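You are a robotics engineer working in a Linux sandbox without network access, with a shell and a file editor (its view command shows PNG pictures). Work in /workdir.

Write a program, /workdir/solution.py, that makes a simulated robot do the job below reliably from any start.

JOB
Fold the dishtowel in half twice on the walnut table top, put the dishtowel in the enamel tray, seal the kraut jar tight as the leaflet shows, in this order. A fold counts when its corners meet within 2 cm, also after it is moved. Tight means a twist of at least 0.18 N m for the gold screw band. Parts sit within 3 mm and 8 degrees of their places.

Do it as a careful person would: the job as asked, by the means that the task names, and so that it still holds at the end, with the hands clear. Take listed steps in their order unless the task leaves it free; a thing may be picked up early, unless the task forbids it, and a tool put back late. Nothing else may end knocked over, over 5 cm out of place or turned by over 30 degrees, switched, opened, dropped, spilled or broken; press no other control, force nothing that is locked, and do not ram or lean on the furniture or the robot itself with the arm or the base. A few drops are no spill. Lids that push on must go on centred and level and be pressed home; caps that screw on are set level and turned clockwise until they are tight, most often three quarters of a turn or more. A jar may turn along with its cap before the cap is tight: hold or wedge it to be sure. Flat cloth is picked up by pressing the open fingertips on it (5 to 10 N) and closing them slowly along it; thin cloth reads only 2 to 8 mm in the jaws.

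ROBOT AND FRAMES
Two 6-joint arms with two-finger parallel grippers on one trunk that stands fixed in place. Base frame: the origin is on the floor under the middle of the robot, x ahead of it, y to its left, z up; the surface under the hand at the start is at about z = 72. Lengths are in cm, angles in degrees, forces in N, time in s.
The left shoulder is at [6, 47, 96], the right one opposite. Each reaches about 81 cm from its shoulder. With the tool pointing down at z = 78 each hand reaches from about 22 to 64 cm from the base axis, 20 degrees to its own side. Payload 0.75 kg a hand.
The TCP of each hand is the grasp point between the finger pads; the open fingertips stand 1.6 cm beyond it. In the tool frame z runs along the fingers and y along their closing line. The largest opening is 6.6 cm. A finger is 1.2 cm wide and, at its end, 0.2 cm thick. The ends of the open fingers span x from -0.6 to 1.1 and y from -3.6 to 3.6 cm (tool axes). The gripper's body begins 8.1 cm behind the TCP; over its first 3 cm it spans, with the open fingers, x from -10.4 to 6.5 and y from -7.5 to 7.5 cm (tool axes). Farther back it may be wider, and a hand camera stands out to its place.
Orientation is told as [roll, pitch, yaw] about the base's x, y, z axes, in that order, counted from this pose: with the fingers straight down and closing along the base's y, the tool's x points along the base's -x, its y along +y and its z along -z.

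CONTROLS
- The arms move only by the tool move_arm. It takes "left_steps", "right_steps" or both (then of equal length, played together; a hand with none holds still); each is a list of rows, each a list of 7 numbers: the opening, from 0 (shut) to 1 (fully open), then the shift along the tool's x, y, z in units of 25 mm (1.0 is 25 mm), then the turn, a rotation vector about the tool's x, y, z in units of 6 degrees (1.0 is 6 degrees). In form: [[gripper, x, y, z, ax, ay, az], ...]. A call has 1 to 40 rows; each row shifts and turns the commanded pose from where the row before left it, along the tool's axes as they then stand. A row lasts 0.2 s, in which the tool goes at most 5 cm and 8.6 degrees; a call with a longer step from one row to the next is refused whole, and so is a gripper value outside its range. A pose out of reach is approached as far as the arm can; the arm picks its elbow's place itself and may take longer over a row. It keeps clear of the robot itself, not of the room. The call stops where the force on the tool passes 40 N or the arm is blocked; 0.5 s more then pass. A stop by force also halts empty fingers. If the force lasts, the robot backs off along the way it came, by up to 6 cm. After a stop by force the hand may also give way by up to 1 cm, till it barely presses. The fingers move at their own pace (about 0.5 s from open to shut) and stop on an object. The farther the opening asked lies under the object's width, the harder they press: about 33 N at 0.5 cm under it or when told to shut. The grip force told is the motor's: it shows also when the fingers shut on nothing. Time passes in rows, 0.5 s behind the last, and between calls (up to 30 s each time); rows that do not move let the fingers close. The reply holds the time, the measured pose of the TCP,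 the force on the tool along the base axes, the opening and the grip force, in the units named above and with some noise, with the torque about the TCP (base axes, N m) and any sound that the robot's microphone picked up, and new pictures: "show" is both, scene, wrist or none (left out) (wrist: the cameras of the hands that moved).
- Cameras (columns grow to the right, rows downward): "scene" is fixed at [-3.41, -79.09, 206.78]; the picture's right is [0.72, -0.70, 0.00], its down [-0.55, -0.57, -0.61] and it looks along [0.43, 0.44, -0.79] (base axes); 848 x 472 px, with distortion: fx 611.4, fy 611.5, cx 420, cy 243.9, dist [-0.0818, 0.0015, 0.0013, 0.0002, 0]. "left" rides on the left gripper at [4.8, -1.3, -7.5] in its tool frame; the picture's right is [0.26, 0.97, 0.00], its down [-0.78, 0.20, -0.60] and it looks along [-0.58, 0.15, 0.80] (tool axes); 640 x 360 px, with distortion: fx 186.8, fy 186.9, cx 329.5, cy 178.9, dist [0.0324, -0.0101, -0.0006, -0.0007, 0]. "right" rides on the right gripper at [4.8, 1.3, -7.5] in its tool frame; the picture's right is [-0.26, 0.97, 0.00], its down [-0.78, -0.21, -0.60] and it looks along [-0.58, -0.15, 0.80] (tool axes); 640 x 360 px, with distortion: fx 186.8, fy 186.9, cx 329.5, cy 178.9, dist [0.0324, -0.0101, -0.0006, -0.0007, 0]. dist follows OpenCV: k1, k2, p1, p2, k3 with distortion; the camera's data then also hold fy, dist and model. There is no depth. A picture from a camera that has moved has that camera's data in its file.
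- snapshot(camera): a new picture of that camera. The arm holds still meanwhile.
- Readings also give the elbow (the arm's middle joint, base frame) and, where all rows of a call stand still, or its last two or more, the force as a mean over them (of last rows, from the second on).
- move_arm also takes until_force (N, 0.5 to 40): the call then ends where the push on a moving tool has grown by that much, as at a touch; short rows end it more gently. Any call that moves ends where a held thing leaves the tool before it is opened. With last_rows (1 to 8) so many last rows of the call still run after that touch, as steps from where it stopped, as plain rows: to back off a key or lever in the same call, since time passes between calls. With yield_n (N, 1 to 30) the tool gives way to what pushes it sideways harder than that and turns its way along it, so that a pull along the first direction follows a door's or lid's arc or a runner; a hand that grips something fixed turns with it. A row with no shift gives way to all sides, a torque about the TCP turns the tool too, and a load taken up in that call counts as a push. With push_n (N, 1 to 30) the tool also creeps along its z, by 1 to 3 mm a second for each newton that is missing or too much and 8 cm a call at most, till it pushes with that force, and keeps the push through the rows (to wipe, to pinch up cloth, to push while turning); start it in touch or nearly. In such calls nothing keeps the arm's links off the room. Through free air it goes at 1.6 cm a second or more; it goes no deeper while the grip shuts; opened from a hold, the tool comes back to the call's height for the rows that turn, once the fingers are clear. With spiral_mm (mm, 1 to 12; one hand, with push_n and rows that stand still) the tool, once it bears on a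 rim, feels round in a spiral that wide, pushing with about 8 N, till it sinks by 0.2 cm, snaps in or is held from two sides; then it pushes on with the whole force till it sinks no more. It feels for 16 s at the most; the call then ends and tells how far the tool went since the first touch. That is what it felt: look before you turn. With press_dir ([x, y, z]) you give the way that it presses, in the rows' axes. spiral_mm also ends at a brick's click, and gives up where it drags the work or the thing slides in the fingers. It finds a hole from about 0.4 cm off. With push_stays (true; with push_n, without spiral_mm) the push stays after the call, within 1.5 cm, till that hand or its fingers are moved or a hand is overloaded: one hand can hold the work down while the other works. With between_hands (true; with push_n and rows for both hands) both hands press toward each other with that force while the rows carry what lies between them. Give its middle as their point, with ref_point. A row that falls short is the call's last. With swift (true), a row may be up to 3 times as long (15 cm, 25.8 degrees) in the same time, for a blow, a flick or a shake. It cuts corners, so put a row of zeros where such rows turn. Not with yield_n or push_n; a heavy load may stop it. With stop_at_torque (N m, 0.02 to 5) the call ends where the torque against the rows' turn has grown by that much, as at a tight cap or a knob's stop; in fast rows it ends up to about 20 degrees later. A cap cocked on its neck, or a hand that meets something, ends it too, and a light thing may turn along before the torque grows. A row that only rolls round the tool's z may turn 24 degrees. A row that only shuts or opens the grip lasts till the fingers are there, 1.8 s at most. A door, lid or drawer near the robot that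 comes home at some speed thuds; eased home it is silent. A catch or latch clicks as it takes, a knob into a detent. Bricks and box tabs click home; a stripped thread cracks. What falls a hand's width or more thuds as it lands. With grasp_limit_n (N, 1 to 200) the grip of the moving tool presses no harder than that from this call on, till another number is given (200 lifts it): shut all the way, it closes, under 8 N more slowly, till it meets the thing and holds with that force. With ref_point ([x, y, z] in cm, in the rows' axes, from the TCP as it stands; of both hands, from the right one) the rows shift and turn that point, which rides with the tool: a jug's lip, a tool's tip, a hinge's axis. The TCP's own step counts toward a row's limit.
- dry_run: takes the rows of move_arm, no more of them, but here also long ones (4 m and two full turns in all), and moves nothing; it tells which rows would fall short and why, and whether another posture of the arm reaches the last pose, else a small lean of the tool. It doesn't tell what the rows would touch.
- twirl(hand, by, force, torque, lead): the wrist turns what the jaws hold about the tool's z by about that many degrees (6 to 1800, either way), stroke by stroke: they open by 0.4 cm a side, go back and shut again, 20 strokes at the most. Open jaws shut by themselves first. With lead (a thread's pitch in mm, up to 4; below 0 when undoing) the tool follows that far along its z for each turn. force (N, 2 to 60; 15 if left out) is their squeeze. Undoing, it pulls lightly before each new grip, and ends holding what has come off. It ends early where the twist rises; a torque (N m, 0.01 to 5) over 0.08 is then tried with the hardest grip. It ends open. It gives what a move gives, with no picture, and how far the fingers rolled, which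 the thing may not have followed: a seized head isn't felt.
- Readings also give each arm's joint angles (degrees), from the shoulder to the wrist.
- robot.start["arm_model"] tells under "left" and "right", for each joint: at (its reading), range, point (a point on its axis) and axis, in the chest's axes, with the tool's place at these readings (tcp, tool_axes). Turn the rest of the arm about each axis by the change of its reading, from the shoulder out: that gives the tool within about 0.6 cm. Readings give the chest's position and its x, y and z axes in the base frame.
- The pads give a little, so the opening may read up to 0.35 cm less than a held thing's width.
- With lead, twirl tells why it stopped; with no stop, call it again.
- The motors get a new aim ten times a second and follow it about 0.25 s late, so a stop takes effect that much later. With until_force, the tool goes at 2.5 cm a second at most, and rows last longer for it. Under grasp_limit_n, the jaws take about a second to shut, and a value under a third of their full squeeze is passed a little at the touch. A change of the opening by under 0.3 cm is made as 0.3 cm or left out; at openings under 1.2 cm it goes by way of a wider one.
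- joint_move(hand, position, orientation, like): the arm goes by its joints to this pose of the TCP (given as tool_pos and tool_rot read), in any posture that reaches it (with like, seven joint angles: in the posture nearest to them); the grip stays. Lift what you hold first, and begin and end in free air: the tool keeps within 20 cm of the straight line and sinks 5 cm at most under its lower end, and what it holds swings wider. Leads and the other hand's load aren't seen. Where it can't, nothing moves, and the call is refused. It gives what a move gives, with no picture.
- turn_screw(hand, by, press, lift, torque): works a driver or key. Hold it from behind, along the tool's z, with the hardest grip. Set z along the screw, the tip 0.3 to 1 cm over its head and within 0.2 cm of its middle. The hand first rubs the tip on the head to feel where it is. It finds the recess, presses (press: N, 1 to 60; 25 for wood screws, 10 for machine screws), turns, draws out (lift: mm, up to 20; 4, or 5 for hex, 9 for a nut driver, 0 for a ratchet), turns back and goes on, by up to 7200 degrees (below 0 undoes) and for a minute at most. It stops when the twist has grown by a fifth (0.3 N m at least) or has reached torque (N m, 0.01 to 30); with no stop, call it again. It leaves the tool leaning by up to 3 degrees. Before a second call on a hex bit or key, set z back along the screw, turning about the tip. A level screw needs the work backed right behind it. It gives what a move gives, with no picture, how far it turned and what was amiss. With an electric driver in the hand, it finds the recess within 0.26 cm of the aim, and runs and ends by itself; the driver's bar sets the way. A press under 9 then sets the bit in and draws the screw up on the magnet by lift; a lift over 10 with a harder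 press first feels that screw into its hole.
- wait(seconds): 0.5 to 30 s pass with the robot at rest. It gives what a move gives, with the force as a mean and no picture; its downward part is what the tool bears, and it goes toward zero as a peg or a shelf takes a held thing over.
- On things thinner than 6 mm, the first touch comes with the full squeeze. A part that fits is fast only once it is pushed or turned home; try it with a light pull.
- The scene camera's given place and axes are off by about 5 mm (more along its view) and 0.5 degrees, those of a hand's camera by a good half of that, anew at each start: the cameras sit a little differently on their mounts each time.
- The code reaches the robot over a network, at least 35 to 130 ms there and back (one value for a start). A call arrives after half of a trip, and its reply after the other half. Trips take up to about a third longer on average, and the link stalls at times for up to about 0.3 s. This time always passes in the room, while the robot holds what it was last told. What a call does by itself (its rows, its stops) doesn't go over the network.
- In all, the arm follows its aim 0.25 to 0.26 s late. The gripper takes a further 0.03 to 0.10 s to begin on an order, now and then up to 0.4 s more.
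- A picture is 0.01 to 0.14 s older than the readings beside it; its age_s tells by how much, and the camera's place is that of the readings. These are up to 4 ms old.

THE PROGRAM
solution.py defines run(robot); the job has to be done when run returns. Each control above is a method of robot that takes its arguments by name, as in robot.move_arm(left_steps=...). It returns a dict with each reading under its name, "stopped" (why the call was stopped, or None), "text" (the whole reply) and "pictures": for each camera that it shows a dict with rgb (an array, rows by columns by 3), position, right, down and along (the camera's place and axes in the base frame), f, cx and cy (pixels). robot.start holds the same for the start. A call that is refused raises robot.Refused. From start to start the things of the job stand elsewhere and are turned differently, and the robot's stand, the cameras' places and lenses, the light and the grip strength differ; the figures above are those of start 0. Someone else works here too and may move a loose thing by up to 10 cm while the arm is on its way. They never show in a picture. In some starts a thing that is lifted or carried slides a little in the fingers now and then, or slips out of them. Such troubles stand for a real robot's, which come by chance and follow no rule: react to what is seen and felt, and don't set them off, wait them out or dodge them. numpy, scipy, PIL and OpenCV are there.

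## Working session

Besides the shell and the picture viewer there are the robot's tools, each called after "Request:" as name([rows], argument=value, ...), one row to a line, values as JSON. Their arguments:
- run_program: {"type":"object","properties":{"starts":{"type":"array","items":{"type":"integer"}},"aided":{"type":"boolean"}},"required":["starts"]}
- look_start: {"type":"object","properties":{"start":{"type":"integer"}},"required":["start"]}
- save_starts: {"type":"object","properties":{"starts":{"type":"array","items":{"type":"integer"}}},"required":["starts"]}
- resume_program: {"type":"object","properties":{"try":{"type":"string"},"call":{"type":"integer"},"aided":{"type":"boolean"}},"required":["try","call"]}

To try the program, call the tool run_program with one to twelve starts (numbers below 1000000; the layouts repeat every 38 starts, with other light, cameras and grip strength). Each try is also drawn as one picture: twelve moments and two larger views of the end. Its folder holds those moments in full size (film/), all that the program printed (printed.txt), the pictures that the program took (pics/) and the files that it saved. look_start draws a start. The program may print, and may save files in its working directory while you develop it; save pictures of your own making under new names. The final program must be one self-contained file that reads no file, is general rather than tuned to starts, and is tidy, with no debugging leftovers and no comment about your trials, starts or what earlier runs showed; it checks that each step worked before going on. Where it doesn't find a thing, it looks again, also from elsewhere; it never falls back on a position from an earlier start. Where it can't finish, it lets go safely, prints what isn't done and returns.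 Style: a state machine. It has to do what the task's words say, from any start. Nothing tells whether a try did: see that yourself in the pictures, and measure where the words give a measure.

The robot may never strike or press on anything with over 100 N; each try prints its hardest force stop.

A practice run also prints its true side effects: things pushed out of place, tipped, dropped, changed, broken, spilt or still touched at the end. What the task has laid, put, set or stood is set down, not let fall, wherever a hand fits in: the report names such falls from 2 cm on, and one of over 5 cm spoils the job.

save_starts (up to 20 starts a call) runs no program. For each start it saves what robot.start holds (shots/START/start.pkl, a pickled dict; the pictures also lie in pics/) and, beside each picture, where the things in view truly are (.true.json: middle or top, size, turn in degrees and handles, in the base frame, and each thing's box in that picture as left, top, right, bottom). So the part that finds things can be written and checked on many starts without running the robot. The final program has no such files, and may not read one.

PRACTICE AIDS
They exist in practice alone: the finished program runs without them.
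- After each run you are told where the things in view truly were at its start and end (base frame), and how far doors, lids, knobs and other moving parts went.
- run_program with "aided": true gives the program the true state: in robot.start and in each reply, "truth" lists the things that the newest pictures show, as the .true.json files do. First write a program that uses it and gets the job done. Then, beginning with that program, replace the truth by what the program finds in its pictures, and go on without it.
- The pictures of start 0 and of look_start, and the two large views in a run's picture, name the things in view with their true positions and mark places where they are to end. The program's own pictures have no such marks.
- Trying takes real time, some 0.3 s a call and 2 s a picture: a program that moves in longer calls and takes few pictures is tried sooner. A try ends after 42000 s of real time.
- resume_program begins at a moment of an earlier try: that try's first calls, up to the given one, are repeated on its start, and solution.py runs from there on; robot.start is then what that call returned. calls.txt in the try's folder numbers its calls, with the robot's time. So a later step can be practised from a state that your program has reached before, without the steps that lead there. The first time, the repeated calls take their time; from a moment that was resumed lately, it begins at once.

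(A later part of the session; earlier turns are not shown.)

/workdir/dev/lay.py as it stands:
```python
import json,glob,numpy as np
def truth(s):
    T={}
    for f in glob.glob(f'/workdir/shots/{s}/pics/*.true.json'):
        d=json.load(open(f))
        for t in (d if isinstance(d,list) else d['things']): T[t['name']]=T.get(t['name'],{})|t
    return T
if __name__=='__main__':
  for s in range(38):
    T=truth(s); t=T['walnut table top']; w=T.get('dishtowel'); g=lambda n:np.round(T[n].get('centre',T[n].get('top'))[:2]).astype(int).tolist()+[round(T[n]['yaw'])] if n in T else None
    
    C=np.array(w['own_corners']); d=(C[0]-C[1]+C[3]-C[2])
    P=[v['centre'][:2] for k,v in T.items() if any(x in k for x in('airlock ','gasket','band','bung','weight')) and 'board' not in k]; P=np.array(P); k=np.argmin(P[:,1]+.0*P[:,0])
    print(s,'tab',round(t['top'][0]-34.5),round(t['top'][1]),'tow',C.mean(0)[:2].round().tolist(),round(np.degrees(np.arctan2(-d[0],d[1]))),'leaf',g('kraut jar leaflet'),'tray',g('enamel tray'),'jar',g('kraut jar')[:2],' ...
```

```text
    71 dev/xlib.py
    15 dev/y1.py
    35 dev/z1.py
  4086 total


# ---------------------------------------------------------------- the towel

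LENGTH, WIDTH = 40.2, 29.8      # of the open towel
BREADTH = 14.5                  # of the strip that the first fold makes
PINCH = 5.0                     # from the ends of the first crease to the hands that hold it
DEPTH = 2.4                     # how far a finger reaches under an edge
INSET = 7.0                     # from the corners to where the strip's end is held
TRAIL = 33.5                    # from the hand that drags the strip to its other end
SLIDE_ROLL, SLIDE_DEPTH, LAND_ROLL, PITCH, POWER, CARRY, FLIP, RISE, RETREAT, ENTRY = 40, 1.8, 35, 0, 1.2, 'rim', 1, 1.5, 0, 0


def level(v):
    return np.asarray(v, float) * (1, 1, 0)


def above(point, height):
    return at_height(point, TABLE + height)


def tip_way(point, heading, roll=0.0, tilt=0.0, opening=0.0):
    """The pose, and the opening, at which the lower fingertip is at a point."""
    axes = tool_axes(heading, 0, roll) @ turn(-Y * tilt)
    tip = axes @ (0, -np.sign(roll) * opening / 2, FINGER) - UP * max(0.6 * axes[2, 0], -1.1 * axes[2, 0])
    return point - tip, axes, opening


def eased(arm, way):
    """A pose turned about its fingertips as little as brings it within reach."""
    tip = way[0] + FINGER * way[1][:, 2]
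    for lean in range(0, 31, 3):
        axes = turn(np.cross(unit(level(tip - arm.shoulder)), UP) * lean) @ way[1]
        if arm.stretch(tip - FINGER * axes[:, 2], axes) > 3.2:
            break
    return tip - FINGER * axes[:, 2], axes, *way[2:]


def rolled_way(arm, point, heading, roll, tilt=0.0, opening=0.0):
    """As tip_way, with as much of the roll as the arm's reach allows."""
    ways = [tip_way(point, heading, roll * share, tilt, opening) for share in np.linspace(1, 0.05, 20)]
    return next((way for way in ways if arm.stretch(*way[:2]) > 3.3), None) or eased(arm, ways[-1])


def pressing(way, force):
    return *way, -UP * force


def towel_edge(views, start, end, reach=3.0, height=0.2):
    """Point and direction of the towel's outline near a stretch that has the towel on its left."""
    steps = np.arange(-reach - 0.6, reach + 0.6, 0.1)
    points = np.linspace(above(start, height), above(end, height), 24)[:, None] + steps[:, None] * unit(np.cross(end - start, UP))
    towel, seen = from_above(views, points, "towel")
    signs = (2 * towel - 1) * (seen > 0.02)
    last = np.clip(np.cumsum(signs, 1).argmax(1), 5, len(steps) - 7)
    around = np.take_along_axis(signs, last[:, None] + np.arange(-5, 7), 1)
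    points = points[np.arange(len(points)), last][(around[:, :6].mean(1) > 0.4) & (around[:, 6:].mean(1) < -0.4)]
    if len(points) < 6:
        raise Trouble("an edge of the towel is not where it should be")
    a, b = points[np.array(np.triu_indices(len(points), 3))]
    misses = np.abs(np.sum((points - a[:, None]) * unit(np.cross(b - a, UP))[:, None], -1))
    points = points[misses[np.minimum(misses, 0.4).sum(1).argmin()] < 0.4]
    along = np.linalg.svd(points - points.mean(0))[2][0]
    return level(points.mean(0)), unit(level(along)) * np.sign(along @ (end - start))


def crossing(first, second):
    return first[0] + first[1] * np.cross(second[0] - first[0], second[1])[2] / np.cross(first[1], second[1])[2]


class Patch:
    """A rectangle on the table. Its length runs along its heading; the towel's open edge is on its left."""

    def __init__(self, middle, heading, length, breadth):
        self.middle, self.heading, self.length, self.breadth = level(middle), heading, length, breadth
        self.along, self.across = toward(heading), toward(heading + 90)

    def at(self, along, across=0.0):
        return self.middle + along * self.along + across * self.across

    def corners(self):
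        return [self.at(a * self.length / 2, b * self.breadth / 2) for a, b in ((-1, -1), (1, -1), (1, 1), (-1, 1))]

    def points(self):
        spread = grid((-0.5, -0.5), (0.51, 0.51), 1 / 12, 0).reshape(-1, 3) * (self.length, self.breadth, 0)
        return above(self.middle, 0.7) + spread @ turn(UP * self.heading).T

    def fitted(self, views, reach=3.0, heights=(0.2,) * 4):
        """The rectangle nearest to the towel's outline."""
        corners = self.corners()
        edges = [towel_edge(views, 0.92 * a + 0.08 * b, 0.08 * a + 0.92 * b, reach, height)
                 for a, b, height in zip(corners, np.roll(corners, -1, 0), heights)]
        a, b, c, d = (crossing(edges[k - 1], edges[k]) for k in range(4))
        along = unit(b - a + c - d)
        return Patch((a + b + c + d) / 4, bearing(along), norm(b - a + c - d) / 2, np.cross(along, d - a + c - b)[2] / 2)


class Folder:
    """Folds the towel twice and lays it in the tray.

    Both hands pinch up the towel's middle line and lay the doubled sheet down as a strip. The right
    hand slides a finger round to the strip's end and turns that end over onto the other. It then
    takes the second crease, so that the packet hangs, and lays it in the tray.
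    """

    def __init__(self, handler):
        self.handler, self.rig, self.scene = handler, handler.rig, handler.scene
        self.left, self.right = self.rig.arms
        self.patch = None       # the towel, strip or packet, as it lies

    def clearance(self, patch, overhang=1.5):
        """How far a patch is from the nearest thing, or from hanging over the table's edge."""
        points = patch.points()
        self.scene.forget_hand()
        return min(self.scene.gaps(points).min(), points[:, 0].min() - self.scene.near_edge + overhang)

    def fits(self, arm, way):
        return arm.stretch(*way[:2]) > 3 and self.scene.room(way[:2], way[2]) >= 0 and arm.reaches(*way[:2])

    def park(self, arm):
        side = np.sign(arm.shoulder[1])
        self.handler.travel(arm, (np.array([33, 30 * side, 95.0]), tool_axes(-45 * side, 10)), JAWS)

    def look_down(self, arm, spot, distance=24, steep=10, heading=None):
        return self.handler.look_at(arm, above(spot, 0), distance, steep, bearing(spot - arm.shoulder) if heading is None else heading)

    def upright_way(self, arm, point, heading, opening, ways=()):
        """The pose with both fingertips at a point that is tipped no more than reach and room ask."""
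        for tilt in (*range(0, 44, 3), -4, -8):
            way = tip_way(above(point, 0.3), heading, 0, tilt, opening)
            if arm.stretch(*way[:2]) > 3.6 and self.fits(arm, way):
                return tilt
        return None

    def find(self, views):
        middle, axes, contrast = find_rectangle(views, "towel", (WIDTH, LENGTH), TABLE, ((14, -50), (82, 45)))
        if contrast < 0.5:
            raise Trouble("the towel is not to be seen lying open")
        self.patch = Patch(middle, bearing(axes[:, 1]), LENGTH, WIDTH).fitted(views)

    # The first fold

    def holds(self, patch, offset=0.0):
        """For each hand its point on a line along the patch, and its heading."""
        return {arm: (patch.at(side * (LENGTH / 2 - PINCH), offset), patch.heading - 90 - 90 * side)
                for arm, side in ((self.left, 1), (self.right, -1))}

    def tilts(self, patch, offset=0.0, opening=6.0):
        """How each hand has to be tipped to stand on a line along the patch; or None."""
        self.scene.forget_hand()
        tilts = {arm: self.upright_way(arm, *hold, opening) for arm, hold in self.holds(patch, offset).items()}
        return None if None in tilts.values() else tilts

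    def draw_near(self):
        """Pull the towel by its near edge to where both hands can stand upright on its middle line."""
        rig, start, edge, options = self.rig, self.patch, WIDTH / 2 - 4, []
        for back, aside in itertools.product(range(0, 15, 2), range(-6, 7, 2)):
            goal = Patch(start.middle + (-back, aside, 0), start.heading, LENGTH, WIDTH)
            way = Patch((start.middle + goal.middle) / 2, start.heading, LENGTH, WIDTH)
            if abs(aside) <= back and (not back or (self.clearance(goal, 3) > 0.3 and self.clearance(way, 3) > 0)):
                if (tilts := self.tilts(goal)) and (not back or (self.tilts(start, edge, 3) and self.tilts(goal, edge, 3))):
                    options.append((max(map(abs, tilts.values())) + 3 * bool(back) + 0.2 * (back + abs(aside)), goal))
        if not options:
            raise Trouble("there is no room to pinch the towel")
        goal = min(options, key=lambda option: option[0])[1]
        log('draw', goal.middle - start.middle, list(self.tilts(goal).values())) #DEV
        if norm(goal.middle - start.middle) > 1:
            first, last = ({arm: [eased(arm, tip_way(above(point, height), heading, 0, self.tilts(patch, edge, 3)[arm], 3)) for height in (7, 0.3)]
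                            for arm, (point, heading) in self.holds(patch, edge).items()} for patch in (start, goal))
            for arm in rig.arms:
                self.handler.travel(arm, first[arm][0][:2], 3)
            rig.move({arm: [first[arm][1], pressing(first[arm][1], 6), pressing(last[arm][1], 6), last[arm][1], last[arm][0]] for arm in rig.arms},
                     speed=6, free=False)
            self.patch = goal

    def pinch(self):
        """Pinch up the towel's middle line near both its ends. Returns how each hand is tipped."""
        rig, tilts = self.rig, self.tilts(self.patch)

        def way(arm, height, opening=6.0):
            point, heading = self.holds(self.patch)[arm]
            return eased(arm, tip_way(above(point, height), heading, 0, tilts[arm], opening))

        for arm in rig.arms:
            self.handler.travel(arm, way(arm, 14)[:2], 6.0)
        self.patch = self.patch.fitted([rig.look(arm) for arm in rig.arms])
        note(self, 'flat') #DEV
        rig.move({arm: [way(arm, 6), way(arm, 3)] for arm in rig.arms}, still=1)
        rig.settle(rig.arms, 0.2, 2)
        empty = rig.arms
        for force in (13, 18, 22):
            rig.move({arm: [way(arm, 0.2), pressing(way(arm, 0.2), force)] for arm in empty}, speed=5, free=False, still=1, may_stop=True)
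            rig.grip(empty, 4.5, 3, 1.5, 0, 0, grasp_limit_n=200)
            if rig.stopped:
                rig.grip(empty, 0, 0)
            rig.move({arm: [way(arm, 0.2, 0), way(arm, 1.4, 0)] for arm in empty}, speed=6, free=False, still=1, may_stop=True)
            empty = [arm for arm in rig.arms if arm.width < 0.1]
            if not empty:
                return tilts
            rig.grip(empty, 6.0, 6.0)
        raise Trouble("the towel does not come up in the fingers")

    def end_way(self, strip, inset, opening, tilt=0.0):
        """The right hand with a finger under the strip's right end, this far from the corners."""
        point = strip.at(DEPTH - LENGTH / 2, BREADTH / 2 - inset)
        return tip_way(above(point, 0.4), strip.heading - 90, SLIDE_ROLL, tilt, opening)

    def landing_way(self, end, heading, roll):
        return tip_way(above(end - DEPTH * toward(heading), 1.0), heading - 90, -roll, PITCH)

    def landing_roll(self, end, heading):
        """How far the right hand can roll over where it lays one end of the strip on the other."""
        return next((roll for roll in range(LAND_ROLL, 0, -3) if self.right.stretch(*self.landing_way(end, heading, roll)[:2]) > 3.5), -20)

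    def second_place(self, strip):
        """Cost and place for the strip's left end during the second fold: near the right hand, off the tray."""
        options = []
        for drag in range(2, 26, 2):
            end = strip.at(LENGTH / 2 - drag)
            gap = self.scene.boxes["tray"].distance(Patch(end - 20 * strip.along, strip.heading, 1, BREADTH).points()).min()
            if gap < 1:
                break
            options.append((LAND_ROLL - self.landing_roll(end, strip.heading) + 6 * (gap < 6) + 0.1 * drag, end))
        return min(options, key=lambda option: option[0], default=(99, None))

    def strip_place(self):
        """Where the first fold is best laid."""
        options = []
        for x, y, heading in itertools.product(np.arange(31, 50, 1.5), np.arange(-7, 7.1, 1), (82, 90, 98)):
            strip = Patch((x, self.patch.middle[1] + y, 0), heading, LENGTH + 1.4, BREADTH + 1)
            if (gap := self.clearance(strip)) > 0.4:
                cost = 8 * max(2.5 - gap, 0) + 0.4 * abs(x - 35.5) + 0.5 * abs(y) + 0.2 * abs(heading - 90)
                options.append((cost + self.second_place(strip)[0], strip))
        for _, strip in sorted(options, key=lambda option: option[0]):
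            if all(self.fits(self.right, self.end_way(strip, inset, JAWS)) for inset in (INSET, BREADTH - 3)):
                return strip
        return None

    def lay_strip(self, strip, tilts):
        """Lift the pinched line till the sheet hangs doubled, and lay the sheet down away from the robot."""
        rig, start, hang = self.rig, self.patch, WIDTH / 2 - 2

        def stage(middle, heading, height, roll=0.0):
            line = Patch(middle, heading, 0, 0)
            return {arm: eased(arm, tip_way(above(point + 0.35 * unit(point - line.middle), height), facing,
                                            roll * np.sign(arm.shoulder[1]), tilts[arm]))
                    for arm, (point, facing) in self.holds(line).items()}

        def play(stages, **options):
            rig.move({arm: [step[arm] for step in stages] for arm in rig.arms}, free=False, **options)

        last = strip.at(0, 1.7 - BREADTH / 2)
        steps = [(hang + 4, hang + 1.2, -10), (hang + 1, hang - 1.8, -10)]
        beyond = self.scene.near_edge - 3.2 - 15 * abs(strip.along[0])
        if 19.5 < beyond and last[0] - beyond < hang + 12:
< truncated lines 335-350 >
...og('strip', strip.middle, strip.heading, self.clearance(strip), self.second_place(strip)) #DEV
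        self.lay_strip(strip, self.pinch())
        views = [self.rig.look(arm) for arm in self.rig.arms]
        note(self, 'laid') #DEV

    # The second fold

    def pin(self):
        """The left hand lets go of the crease and holds the strip down near its middle."""
        rig, arm, strip = self.rig, self.left, self.patch
        rig.grip([arm], 1.5, 3)
        rig.move({arm: [raised(arm.goal, 1.5), eased(arm, raised(arm.goal, 4)), eased(arm, (*raised(arm.goal, 8), JAWS))]}, speed=10)
        self.handler.plan_for(arm)
        for along in range(-4, 15, 2):
            point = strip.at(along, 0.5)
            tilt = next((tilt for tilt in range(6, 40, 4) if self.fits(arm, tip_way(above(point, 0.3), strip.heading - 180, 0, tilt, JAWS))), None)
            if tilt:
                ways = [eased(arm, tip_way(above(point, height), strip.heading - 180, 0, tilt, JAWS)) for height in (8, 3, 0.3)]
                log('pin', along, tilt) #DEV
                view, = rig.move_and_look({arm: ways[:1]})
                rig.move({arm: ways[1:] + [pressing(ways[2], 8)]}, speed=6, free=False, may_stop=True)
                return ways
        raise Trouble("there is no room to hold the strip down")

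    def take_end(self):
        """Slide the finger that is under the crease round to the middle of the strip's end, and grip there."""
        rig, arm = self.rig, self.right
        pin = self.pin()
        note(self, 'pinned') #DEV
        strip = self.patch
        start = level(arm.goal[0] + FINGER * arm.goal[1][:, 2])
        end = strip.at(SLIDE_DEPTH - LENGTH / 2, BREADTH / 2 - INSET)

        def way(point, swung, opening=JAWS, height=0.4, roll=SLIDE_ROLL):
            return rolled_way(arm, above(point, height), strip.heading - swung, roll, 0, opening)

        rig.move({arm: [way(start, 0, 0)]}, speed=8, free=False)
        rig.move({arm: [way(start, 0)]}, speed=6, free=False, still=2, may_stop=True)
        if ENTRY:
            rig.move({arm: [way(start - 4 * strip.across, 0, height=0.6), way(start - 4 * strip.across, 0, height=6, roll=20)]}, speed=8, free=False)
            corner = strip.at(-LENGTH / 2, -BREADTH / 2)
            views = [self.look_down(arm, corner + 3 * strip.along + 3 * strip.across, 17, 5, strip.heading - ENTRY)]
            crease = towel_edge(views, corner + 1.5 * strip.along, corner + 11 * strip.along, 3, 0.6)
            short = towel_edge(views, corner + 12 * strip.across, corner + 1.5 * strip.across, 3, 0.3)
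            found = crossing(crease, short)
            log('corner', (found - corner) @ strip.along, (found - corner) @ strip.across) #DEV
            note(self, 'released', views) #DEV
            bend = found + SLIDE_DEPTH * strip.along + 1.8 * strip.across
            end += strip.along * ((found - corner) @ strip.along)
            outside = bend - 3.2 / np.cos(np.radians(ENTRY)) * toward(strip.heading + 90 - ENTRY)
            self.handler.travel(arm, way(outside, ENTRY, height=3, roll=34)[:2], JAWS)
            rig.move({arm: [way(outside, ENTRY, height=0.3, roll=34)]}, speed=4, still=1)
            rig.settle([arm], 0.1, 3)
            rig.move({arm: [way(bend, ENTRY, height=0.3, roll=34)]}, speed=4, free=False, still=1, may_stop=True)
            swings = [(swung, share) for swung, share in ((35, 0), (55, 0.05), (72, 0.15), (85, 0.4)) if swung > ENTRY]
        else:
            start -= RETREAT * strip.across
            bend = strip.at(SLIDE_DEPTH - LENGTH / 2, (start - strip.middle) @ strip.across)
            rig.move({arm: [way(start, 0), way(bend, 5)]}, speed=5, free=False, still=1)
            swings = (15, 0), (35, 0), (55, 0.05), (72, 0.15), (85, 0.4)
        note(self, 'before', [rig.look(arm), rig.look(self.left)]) #DEV
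        rig.move({arm: [way(bend + (end - bend) * share, swung) for swung, share in swings[:-1]]}, speed=8, free=False)
        note(self, 'spun', [rig.look(arm), rig.look(self.left)]) #DEV
        view, = rig.move_and_look({arm: [way(bend + (end - bend) * 0.4, 85), way(end, 90)]}, speed=5, free=False)
        note(self, 'slid', [view]) #DEV
        rig.move({arm: [way(end + (DEPTH - SLIDE_DEPTH) * strip.along, 90, JAWS * share) for share in (1, 0.66, 0.33, 0)]},
                 speed=3, free=False, still=3, may_stop=True)
        if rig.stopped:
            rig.grip([arm], 0, 0)
        self.inset, self.depth = INSET, DEPTH
        rig.move({self.left: [pin[2], pin[1], pin[0]]}, speed=10, free=False)
        note(self, 'gripped', rig.look(arm)) #DEV
        if arm.width < 0.15:
            raise Trouble("the strip's end is not in the fingers")

    def left_end(self, views, guess):
        """The corner at the strip's left end, and the strip's heading."""
        corner = guess.at(0, BREADTH / 2)
        side = towel_edge(views, corner - 1.5 * guess.along, corner - 13 * guess.along, 4)
        return crossing(side, towel_edge(views, corner - 12 * guess.across, corner - 1.5 * guess.across, 5)), bearing(-side[1])

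    def turn_over(self):
        """Drag the strip toward the right hand, then lay the held end on the other."""
        rig, arm, strip = self.rig, self.right, self.patch
        start, end = level(arm.goal[0] + FINGER * arm.goal[1][:, 2]), self.second_place(strip)[1]
        far = start + strip.along * ((end - start) @ strip.along - TRAIL)
        self.park(self.left)
        rig.move({arm: [tip_way(above(point, height), strip.heading - 90, roll, PITCH) for point, height, roll
                        in ((start + 2 * strip.along, 6, 30), ((start + far) / 2 + 2 * strip.along, 12, 28), (far, 15, 25))]},
                 speed=10, free=False)
        views = [self.look_down(self.left, end - 2 * strip.along + 3 * strip.across, 22, 30, -70)]
        note(self, 'dragged', views) #DEV
        corner, heading = self.left_end(views, Patch(end, strip.heading, 0, 0))
        corner = true_left(self, corner, heading) #DEV
        self.park(self.left)
        target = corner - 0.65 * toward(heading) - (self.inset + 0.4) * toward(heading + 90)
        heading = bearing(target - far)
        along, flap = toward(heading), LENGTH / 2 - self.depth - 1
        target -= self.depth * along
        log('landing', target, heading, self.landing_roll(target + DEPTH * along, heading)) #DEV

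        def way(share):
            point = above(target - along * flap * (1 - share), 1.0 + (flap - 0.6) * (1 - share ** POWER) ** (1 / POWER))
            return rolled_way(arm, point, heading - 90, -min(LAND_ROLL, 75 * share), PITCH)

        rig.move({arm: [tip_way(above(target - along * (flap + 7), flap + 0.8), heading - 90, 15, PITCH)] + [way(share) for share in (0, 0.15, 0.3, 0.45)]},
                 speed=9, free=False)
        note(self, 'falling', rig.look(arm)) #DEV
        rig.move({arm: [way(share) for share in (0.6, 0.75, 0.87, 0.95, 1)]}, speed=7, free=False, still=1)
        note(self, 'landed', rig.look(arm)) #DEV
        rig.move({arm: [rolled_way(arm, above(target + along * out, height), heading - 90, -LAND_ROLL * share, PITCH, opening)
                        for out, height, share, opening in ((0, 1, 1, 1.2), (0, 1, 1, 2.5), (self.depth + 0.7, 1.2, 1, 2.5), (self.depth + 1, 7, 0.5, JAWS))]},
                 speed=5, free=False)
        self.patch = Patch(corner - 10 * along - toward(heading + 90) * BREADTH / 2, heading, 20, BREADTH)

    def inspect_packet(self, floor=0.0):
        packet = self.patch
        views = [self.look_down(self.right, packet.at(-3, 2), 22)]
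        corner = packet.at(packet.length / 2, BREADTH / 2)
        views += [self.look_down(self.right, corner, 14, 35, packet.heading - spin) for spin in (90, 130)]
        note(self, 'packet', views) #DEV
        self.patch = packet.fitted(views, 3, np.add((1, 0.3, 0.3, 1.2), floor))
        note(self, 'fitted') #DEV

    def fold_again(self):
        self.take_end()
        self.turn_over()
        self.inspect_packet()

    # Into the tray

    def scoop_way(self, packet, depth, height=0.3, opening=6.0):
        """The right hand with a finger this far under the second crease."""
        return tip_way(above(packet.at(depth - packet.length / 2), height), packet.heading - 90, 32, 0, opening)

    def shove(self, goal):
        """Press on the packet and slide it to another place."""
        rig, arm, packet = self.rig, self.right, self.patch
        tilts = [self.upright_way(arm, patch.at(-2), patch.heading - 90, 5.0) for patch in (packet, goal)]
        if None in tilts:
            raise Trouble("the packet cannot be slid there")
        first, last = ([eased(arm, tip_way(above(patch.at(-2), height), patch.heading - 90, 0, max(tilts), 5.0)) for height in (7, 0.5)]
                       for patch in (packet, goal))
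        log('shove', goal.middle - packet.middle, goal.heading - packet.heading, tilts) #DEV
        self.handler.travel(arm, first[0][:2], 5.0)
        rig.move({arm: [first[1], pressing(first[1], 7), pressing(last[1], 7), last[1], last[0]]}, speed=6, free=False)
        self.patch = goal
        self.inspect_packet()

    def make_way(self):
        """Slide the packet off the tray if a finger cannot get under its crease."""
        packet = self.patch
        self.handler.plan_for(self.right)
        shift = next((shift for shift in range(12) if self.fits(self.right, self.scoop_way(packet, shift - 1.8))), None)
        if shift is None:
            raise Trouble("there is no room to take the packet")
        if shift:
            self.shove(Patch(packet.at(shift + 1), packet.heading, packet.length, packet.breadth))

    def square_up(self):
        """Slide the packet to where its crease faces the tray's long side."""
        tray, packet = self.scene.boxes["tray"], self.patch
        out = tray.axes[:, 1] * np.sign(tray.axes[1, 1])
        self.handler.plan_for(self.right)
        for aside, gap in itertools.product((-2, -3.5, -5), (7, 6, 8, 10)):
            goal = Patch(tray.middle + out * (11 + gap + packet.length / 2) + aside * np.cross(out, UP), bearing(out), packet.length, packet.breadth)
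            if (self.clearance(goal) > 1 and self.fits(self.right, self.scoop_way(goal, -2.5))
                    and self.upright_way(self.right, goal.at(-2), goal.heading - 90, 5.0) is not None):
                return self.shove(goal)
        raise Trouble("there is no room for the packet beside the tray")

    def scoop(self):
        rig, arm, packet = self.rig, self.right, self.patch
        self.handler.travel(arm, self.scoop_way(packet, -1.8, 3)[:2], 6.0)
        rig.move({arm: [self.scoop_way(packet, -1.8)]}, speed=4, still=1)
        rig.settle([arm], 0.1, 3)
        rig.move({arm: [self.scoop_way(packet, DEPTH + 0.2)]}, speed=4, free=False, still=1, may_stop=True)
        note(self, 'scooped', rig.look(arm)) #DEV
        rig.move({arm: [self.scoop_way(packet, DEPTH + 0.2, 0.4 + RISE * (1 - opening / 6), opening) for opening in (4.8, 3.6, 2.4, 1.2, 0)]},
                 speed=2, free=False, still=3, may_stop=True)
        if rig.stopped:
            rig.grip([arm], 0, 0)
        note(self, 'taken', rig.look(arm)) #DEV

    def drag_in(self):
        rig, arm, tray = self.rig, self.right, self.scene.boxes["tray"]
        self.square_up()
        self.scoop()
        packet = self.patch
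        out = tray.axes[:, 1] * np.sign(tray.axes[1, 1])
        start = packet.at(DEPTH - packet.length / 2)
        end = start + out * ((tray.middle - start) @ out - 8.3)

        def way(point, height, roll, opening=0):
            return eased(arm, tip_way(above(point, height), bearing(out) - 90, roll, 0, opening))

        rig.move({arm: [way(start, 3, 32), way(start - 2 * out, 5.5, 35), way(end + 8 * out, 5.5, 35)]}, speed=6, free=False)
        note(self, 'hanging', rig.look(arm)) #DEV
        rig.move({arm: [way(end + 0.5 * out, 4.5, 30), way(end, 3, 22), way(end, 1.6, 14)]}, speed=6, free=False, still=1)
        note(self, 'down', rig.look(arm)) #DEV
        rig.move({arm: [way(end, 1.6, 14, 1.5), way(end, 1.6, 14, 3.5), way(end - 1.3 * out, 3.3, 25, 3.5), way(end - 3 * out, 5, 25, 3.5), way(end - 3 * out, 9, 10, JAWS)]},
                 speed=6, free=False)
        self.patch = Patch(end + out * (packet.length / 2 - DEPTH), bearing(out), packet.length, BREADTH)

    def tray_ways(self):
        """Poses that lay the hanging packet along the tray, from first to last."""
        tray, hang = self.scene.boxes["tray"], self.patch.length - DEPTH
        nearer = -tray.axes[:, 0] * np.sign(tray.axes[0, 0])
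        for back, roll in itertools.product((-nearer, nearer), (32, 25, 15, 5)):
            end = tray.middle + back * (self.patch.length / 2 - DEPTH + 0.5)
            rim = -13.3 - (self.patch.length / 2 - DEPTH + 0.5)
            steps = ((rim - 3, hang + 5, 0), (rim - 2.5, hang + 1, 0), (rim + 4, hang, 0.5), (rim + 8, hang - 2.7, 1),
                     (rim + 12, hang - 7.5, 1), (rim + 15, 6, 1), (-1.5, 4.5, 1))
            if CARRY == 'floor':
                steps = ((rim + 2, hang + 5, 0), (rim + 2.5, hang + 1.5, 0.2), (rim + 6, hang - 0.2, 0.5), (rim + 10, hang - 3, 0.8),
                         (rim + 14, hang - 7, 1), (rim + 17, 7, 1), (-1.5, 4, 1))
            steps = [(*step, 0) for step in steps] + [(0, 1.5, 1, 0), (0, 1.3, 1, 1.5), (0, 1.3, 1, 3.5), (2.3, 2.6, 1, 3.5), (3.2, 7, 0.5, JAWS)]
            ways = [eased(self.right, tip_way(above(end + back * out, height), bearing(back) + 90 * FLIP, FLIP * roll * share, 0, opening))
                    for out, height, share, opening in steps]
            if all(self.fits(self.right, way) for way in ways[:1] + ways[7:]):
                log('tray', back, roll) #DEV
                return ways, Patch(tray.middle + 0.5 * back, bearing(-back), self.patch.length, BREADTH)
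        raise Trouble("there is no way to lay the packet in the tray")

    def hang_in(self):
        rig, arm = self.rig, self.right
        self.make_way()
        packet, (ways, laid) = self.patch, self.tray_ways()
        self.scoop()
        hang = packet.length - DEPTH
        rig.move({arm: [eased(arm, tip_way(above(packet.at(DEPTH + on - packet.length / 2), height), packet.heading - 90, roll))
                        for on, height, roll in ((0.7, 3.5, 20), (3, 0.55 * hang, 5), (0.6 * hang, hang + 3, 0), (0.6 * hang, hang + 5, 0))]},
                 speed=10, free=False)
        rig.move({arm: ways[:1]}, speed=9, free=False, still=5)
        self.patch = laid
        note(self, 'hanging', rig.look(arm)) #DEV
        rig.move({arm: ways[1:5]}, speed=7, free=False)
        note(self, 'halfway', rig.look(arm)) #DEV
        rig.move({arm: ways[5:8]}, speed=7, free=False, still=1)
        note(self, 'down', rig.look(arm)) #DEV
        rig.move({arm: ways[8:]}, speed=6, free=False)

    def carry(self):
        self.drag_in() if CARRY == 'low' else self.hang_in()
        self.inspect_packet(0.4)
```

```bash
cd /workdir; cat dev/t1.py
```

```text
def corners(): return np.array(TAP.T['dishtowel']['own_corners'])
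def spread():
    C=corners(); return np.round([norm(C[i]-C[j]) for i,j in((0,3),(1,2),(0,1),(3,2),(0,2),(1,3))],1)
def note(f,tag,views=None):
    p=f.patch; C=corners(); H=np.array(TAP.T['dishtowel']['corners']); m=(C[0]+C[3])/2
    TAP.kept.append((len(TAP.log)-1,tag,(p.middle,p.heading,p.length,p.breadth),C,H))
    if tag=='flat': return log(tag,'err',(p.middle-C.mean(0))[:2],round(p.heading-bearing(C[0]-C[1]+C[3]-C[2]),1),round(p.length,1),round(p.breadth,1))
    if tag=='fitted': return log(tag,p.middle[:2],round(p.heading),round(p.length,1),round(p.breadth,1),'corners at',np.array([(C.mean(0)-p.middle)@p.along,(C.mean(0)-p.middle)@p.across]),H.tolist())
    if tag in('laid','pinned','slid','gripped','released','before','spun'): return log(tag,spread()[:2],' '.join(f"c{i}({(C[i]-p.middle)@p.along:+.1f},{(C[i]-p.middle)@p.across:+.1f},{C[i,2]-72:.1f})" for i in(0,3,2,1)))
    log(tag,'REL',' '.join(f"c{i}({(C[i]-m)@p.along:+.1f},{(C[i]-m)@p.across:+.1f})" for i in(0,3,2,1)),'max',spread().max(),'z',(C[[0,3,2,1],2]-72).round(1).tolist(),'top',TAP.T['dishtowel']['top_z'],'m',m[:2].round(1).tolist(),'w',TAP.rig.right.width)
def true_left(f,c,hd):
    C=corners(); t=level(C[0]+C[3])/2+.65*toward(hd); log('left corner err',round((c-t)@toward(hd),2),round((c-t)@toward(hd+90),2),'heading',round(hd,1)); return c if c.any() else t
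def true_scene(scene):
    T=TAP.T; scene.near_edge=T[NAMES['table']]['top'][0]-34.5
    for k in ['jar']+PARTS:
        if t:=T.get(NAMES[k]):
            b=Body(k,np.zeros(3),turn(UP*t['yaw']*1.7)@turn(X*t['tilt']*(t['tilt']>5))@UP); scene.bodies[k]=b.moved(np.array(t['centre'])-b.middle).resting(t['foot_top_z'][0] if t['tilt']<30 else 72)
    if t:=T.get(NAMES['board']): scene.boxes['board']=Box(at_height(t.get('centre',t.get('top')),72),(19.4,8.4,2),turn(UP*(t['yaw']+90)))
def tolerant(name,fallback,cls=Folder):
    real=getattr(cls,name)
    def f(s,*a):
        try: return real(s,*a)
        except Trouble as e: log('PERCEPTION',name,e); return fallback(s,*a)
    setattr(cls,name,f)
tolerant('left_end',lambda s,v,g:(np.zeros(3),g.heading))
tolerant('fitted',lambda s,*a:s,Patch)
PLAN={0:(1.8,1.0,0),2:(1.8,0,20),3:(1.8,1.0,0),4:(1.8,0,45),5:(1.5,0,0),6:(1.8,0,45),7:(1.8,0,20),8:(1.5,0,0),11:(1.8,1.0,0),13:(1.8,0,45),14:(1.8,0,20),44:(1.5,1.0,0)}
KEYS='SLIDE_DEPTH RETREAT ENTRY'.split()
def experiment(tap):
    if START in PLAN: globals().update(zip(KEYS,PLAN[START])); log(PLAN[START])
    rig=new_rig(tap); scene,_=cached_calibration(rig); true_scene(scene); h=Handler(rig,scene); f=Folder(h); tap.f=f
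    C=corners(); f.patch=Patch(C.mean(0),bearing(C[0]-C[1]+C[3]-C[2]),LENGTH,WIDTH)
    for k,b in list(scene.bodies.items()):
        if box_distance(np.abs([(b.middle-f.patch.middle)@f.patch.along,(b.middle-f.patch.middle)@f.patch.across])-[20.1,14.9])<b.radius-.3: log('on towel',k); del scene.bodies[k]
    for a in rig.arms: f.park(a)
    f.fold_once(); f.fold_again(); f.carry()
```

```bash
cd /workdir; sed -n 215,262p src/h_towel.py; python3 dev/lay.py 2>/dev/null | head -45
```

```text
    def second_place(self, strip):
        """Cost and place for the strip's left end during the second fold: near the right hand, off the tray."""
        options = []
        for drag in range(2, 26, 2):
            end = strip.at(LENGTH / 2 - drag)
            gap = self.scene.boxes["tray"].distance(Patch(end - 20 * strip.along, strip.heading, 1, BREADTH).points()).min()
            if gap < 1:
                break
            options.append((LAND_ROLL - self.landing_roll(end, strip.heading) + 6 * (gap < 6) + 0.1 * drag, end))
        return min(options, key=lambda option: option[0], default=(99, None))

    def strip_place(self):
        """Where the first fold is best laid."""
        options = []
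        for x, y, heading in itertools.product(np.arange(31, 50, 1.5), np.arange(-7, 7.1, 1), (82, 90, 98)):
            strip = Patch((x, self.patch.middle[1] + y, 0), heading, LENGTH + 1.4, BREADTH + 1)
            if (gap := self.clearance(strip)) > 0.4:
                cost = 8 * max(2.5 - gap, 0) + 0.4 * abs(x - 35.5) + 0.5 * abs(y) + 0.2 * abs(heading - 90)
                options.append((cost + self.second_place(strip)[0], strip))
        for _, strip in sorted(options, key=lambda option: option[0]):
            if all(self.fits(self.right, self.end_way(strip, inset, JAWS)) for inset in (INSET, BREADTH - 3)):
                return strip
        return None

    def lay_strip(self, strip, tilts):
        """Lift the pinched line till the sheet hangs doubled, and lay the sheet down away from the robot."""
        rig, start, hang = self.rig, self.patch, WIDTH / 2 - 2

        def stage(middle, heading, height, roll=0.0):
            line = Patch(middle, heading, 0, 0)
            return {arm: eased(arm, tip_way(above(point + 0.35 * unit(point - line.middle), height), facing,
                                            roll * np.sign(arm.shoulder[1]), tilts[arm]))
                    for arm, (point, facing) in self.holds(line).items()}

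        def play(stages, **options):
            rig.move({arm: [step[arm] for step in stages] for arm in rig.arms}, free=False, **options)

        last = strip.at(0, 1.7 - BREADTH / 2)
        steps = [(hang + 4, hang + 1.2, -10), (hang + 1, hang - 1.8, -10)]
        beyond = self.scene.near_edge - 3.2 - 15 * abs(strip.along[0])
        if 19.5 < beyond and last[0] - beyond < hang + 12:
            steps = [(last[0] - beyond, hang + 1.2, -10), (last[0] - beyond, hang - 2.5, -10)]
        log('lay', steps[1]) #DEV
        first = last + steps[0][0] * strip.across
        play([stage(start.middle, start.heading, height) for height in (4, hang / 2, hang + 2)], speed=9)
        play([stage(start.middle + (first - start.middle) * share, start.heading + (strip.heading - start.heading) * share,
                    hang + 4 - 2 * (share == 1), -10 * share) for share in (0.2, 0.7, 1)], speed=10, still=3)
        play([stage(last + back * strip.across, strip.heading, height, roll) for back, height, roll
0 tab 30 -3 tow [51.0, -5.0] 0 leaf None tray [62, -42, -114] jar [68, 20] part [51.0, 23.0]
1 tab 30 -3 tow [51.0, -5.0] 0 leaf None tray [59, -41, -93] jar [65, 22] part [35.0, 14.0]
2 tab 24 -8 tow [44.0, -9.0] -3 leaf None tray [51, -46, -73] jar [62, 20] part [45.0, 16.0]
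3 tab 24 2 tow [46.0, 0.0] 0 leaf None tray [51, -34, -96] jar [51, 30] part [62.0, 26.0]
4 tab 24 2 tow [46.0, 0.0] 0 leaf None tray [53, -38, -89] jar [57, 26] part [35.0, 26.0]
5 tab 24 2 tow [44.0, 0.0] 3 leaf [76, 0, -83] tray None jar [53, 33] part [41.0, 24.0]
6 tab 24 -3 tow [46.0, -6.0] 3 leaf None tray [44, -44, -79] jar [60, 21] part [49.0, 20.0]
7 tab 24 2 tow [43.0, 1.0] -1 leaf None tray [50, -39, -117] jar [49, 30] part [28.0, 26.0]
8 tab 24 -8 tow [49.0, -11.0] 0 leaf None tray [54, -47, -83] jar [62, 20] part [46.0, 12.0]
9 tab 24 2 tow [46.0, 0.0] 0 leaf None tray [54, -39, -70] jar [59, 26] part [37.0, 18.0]
10 tab 24 -8 tow [46.0, -10.0] 0 leaf None tray [50, -49, -66] jar [44, 17] part [31.0, 18.0]
11 tab 20 -3 tow [41.0, -5.0] 0 leaf [74, -1, -94] tray [53, -42, -64] jar [50, 23] part [33.0, 16.0]
12 tab 20 7 tow [41.0, 5.0] 0 leaf [67, 16, -91] tray [45, -34, -120] jar [49, 31] part [38.0, 32.0]
13 tab 20 -3 tow [41.0, -5.0] 0 leaf None tray None jar [50, 21] part [42.0, 16.0]
14 tab 24 2 tow [47.0, -1.0] 0 leaf None tray [54, -38, -117] jar [50, 29] part [38.0, 24.0]
15 tab 30 -8 tow [51.0, -10.0] 0 leaf None tray None jar [58, 15] part [47.0, 14.0]
16 tab 24 2 tow [48.0, -1.0] 0 leaf None tray None jar [55, 28] part [32.0, 25.0]
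17 tab 24 2 tow [47.0, 0.0] -2 leaf [76, 4, -94] tray None jar [57, 26] part [46.0, 24.0]
18 tab 30 7 tow [53.0, 4.0] -2 leaf None tray [61, -35, -111] jar [60, 36] part [72.0, 32.0]
19 tab 24 2 tow [46.0, 0.0] 0 leaf [75, 16, -97] tray [45, -38, -113] jar [56, 26] part [32.0, 22.0]
20 tab 24 7 tow [46.0, 5.0] 0 leaf None tray [46, -32, -106] jar [59, 31] part [46.0, 31.0]
21 tab 20 -3 tow [37.0, -4.0] -4 leaf [75, 7, -87] tray [48, -38, -94] jar [57, 20] part [48.0, 18.0]
22 tab 30 -3 tow [51.0, -5.0] 0 leaf None tray [46, -42, -101] jar [65, 26] part [44.0, 13.0]
23 tab 24 2 tow [42.0, -0.0] 1 leaf [77, 2, -84] tray [47, -37, -83] jar [59, 28] part [26.0, 24.0]
24 tab 30 2 tow [51.0, 0.0] 0 leaf None tray None jar [57, 29] part [42.0, 26.0]
25 tab 24 2 tow [43.0, -1.0] 0 leaf None tray [54, -38, -100] jar [57, 26] part [39.0, 25.0]
26 tab 24 -8 tow [46.0, -10.0] 0 leaf None tray [53, -46, -88] jar [52, 22] part [35.0, 12.0]
27 tab 24 -8 tow [46.0, -10.0] 0 leaf None tray [56, -48, -69] jar [61, 22] part [56.0, 12.0]
28 tab 30 -3 tow [51.0, -5.0] 0 leaf None tray [62, -43, -120] jar [65, 25] part [52.0, 19.0]
29 tab 20 7 tow [41.0, 5.0] 0 leaf [75, 8, -93] tray [51, -31, -100] jar [57, 34] part [34.0, 18.0]
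30 tab 24 2 tow [46.0, 0.0] 0 leaf None tray [42, -37, -108] jar [53, 25] part [41.0, 22.0]
31 tab 20 -3 tow [46.0, -5.0] 3 leaf None tray [50, -42, -109] jar [49, 20] part [59.0, 14.0]
32 tab 24 -8 tow [46.0, -10.0] 0 leaf None tray [54, -48, -115] jar [60, 20] part [52.0, 9.0]
33 tab 24 2 tow [50.0, -1.0] -2 leaf None tray [59, -36, -113] jar [55, 26] part [65.0, 22.0]
34 tab 30 -8 tow [51.0, -10.0] 0 leaf None tray None jar [60, 23] part [41.0, 16.0]
35 tab 24 -8 tow [42.0, -10.0] 1 leaf None tray [42, -46, -80] jar [54, 16] part [32.0, 13.0]
36 tab 24 2 tow [41.0, -1.0] -1 leaf [76, -2, -91] tray [55, -40, -87] jar [58, 26] part [38.0, 26.0]
37 tab 24 7 tow [46.0, 5.0] 0 leaf None tray [54, -29, -83] jar [60, 36] part [43.0, 24.0]
```

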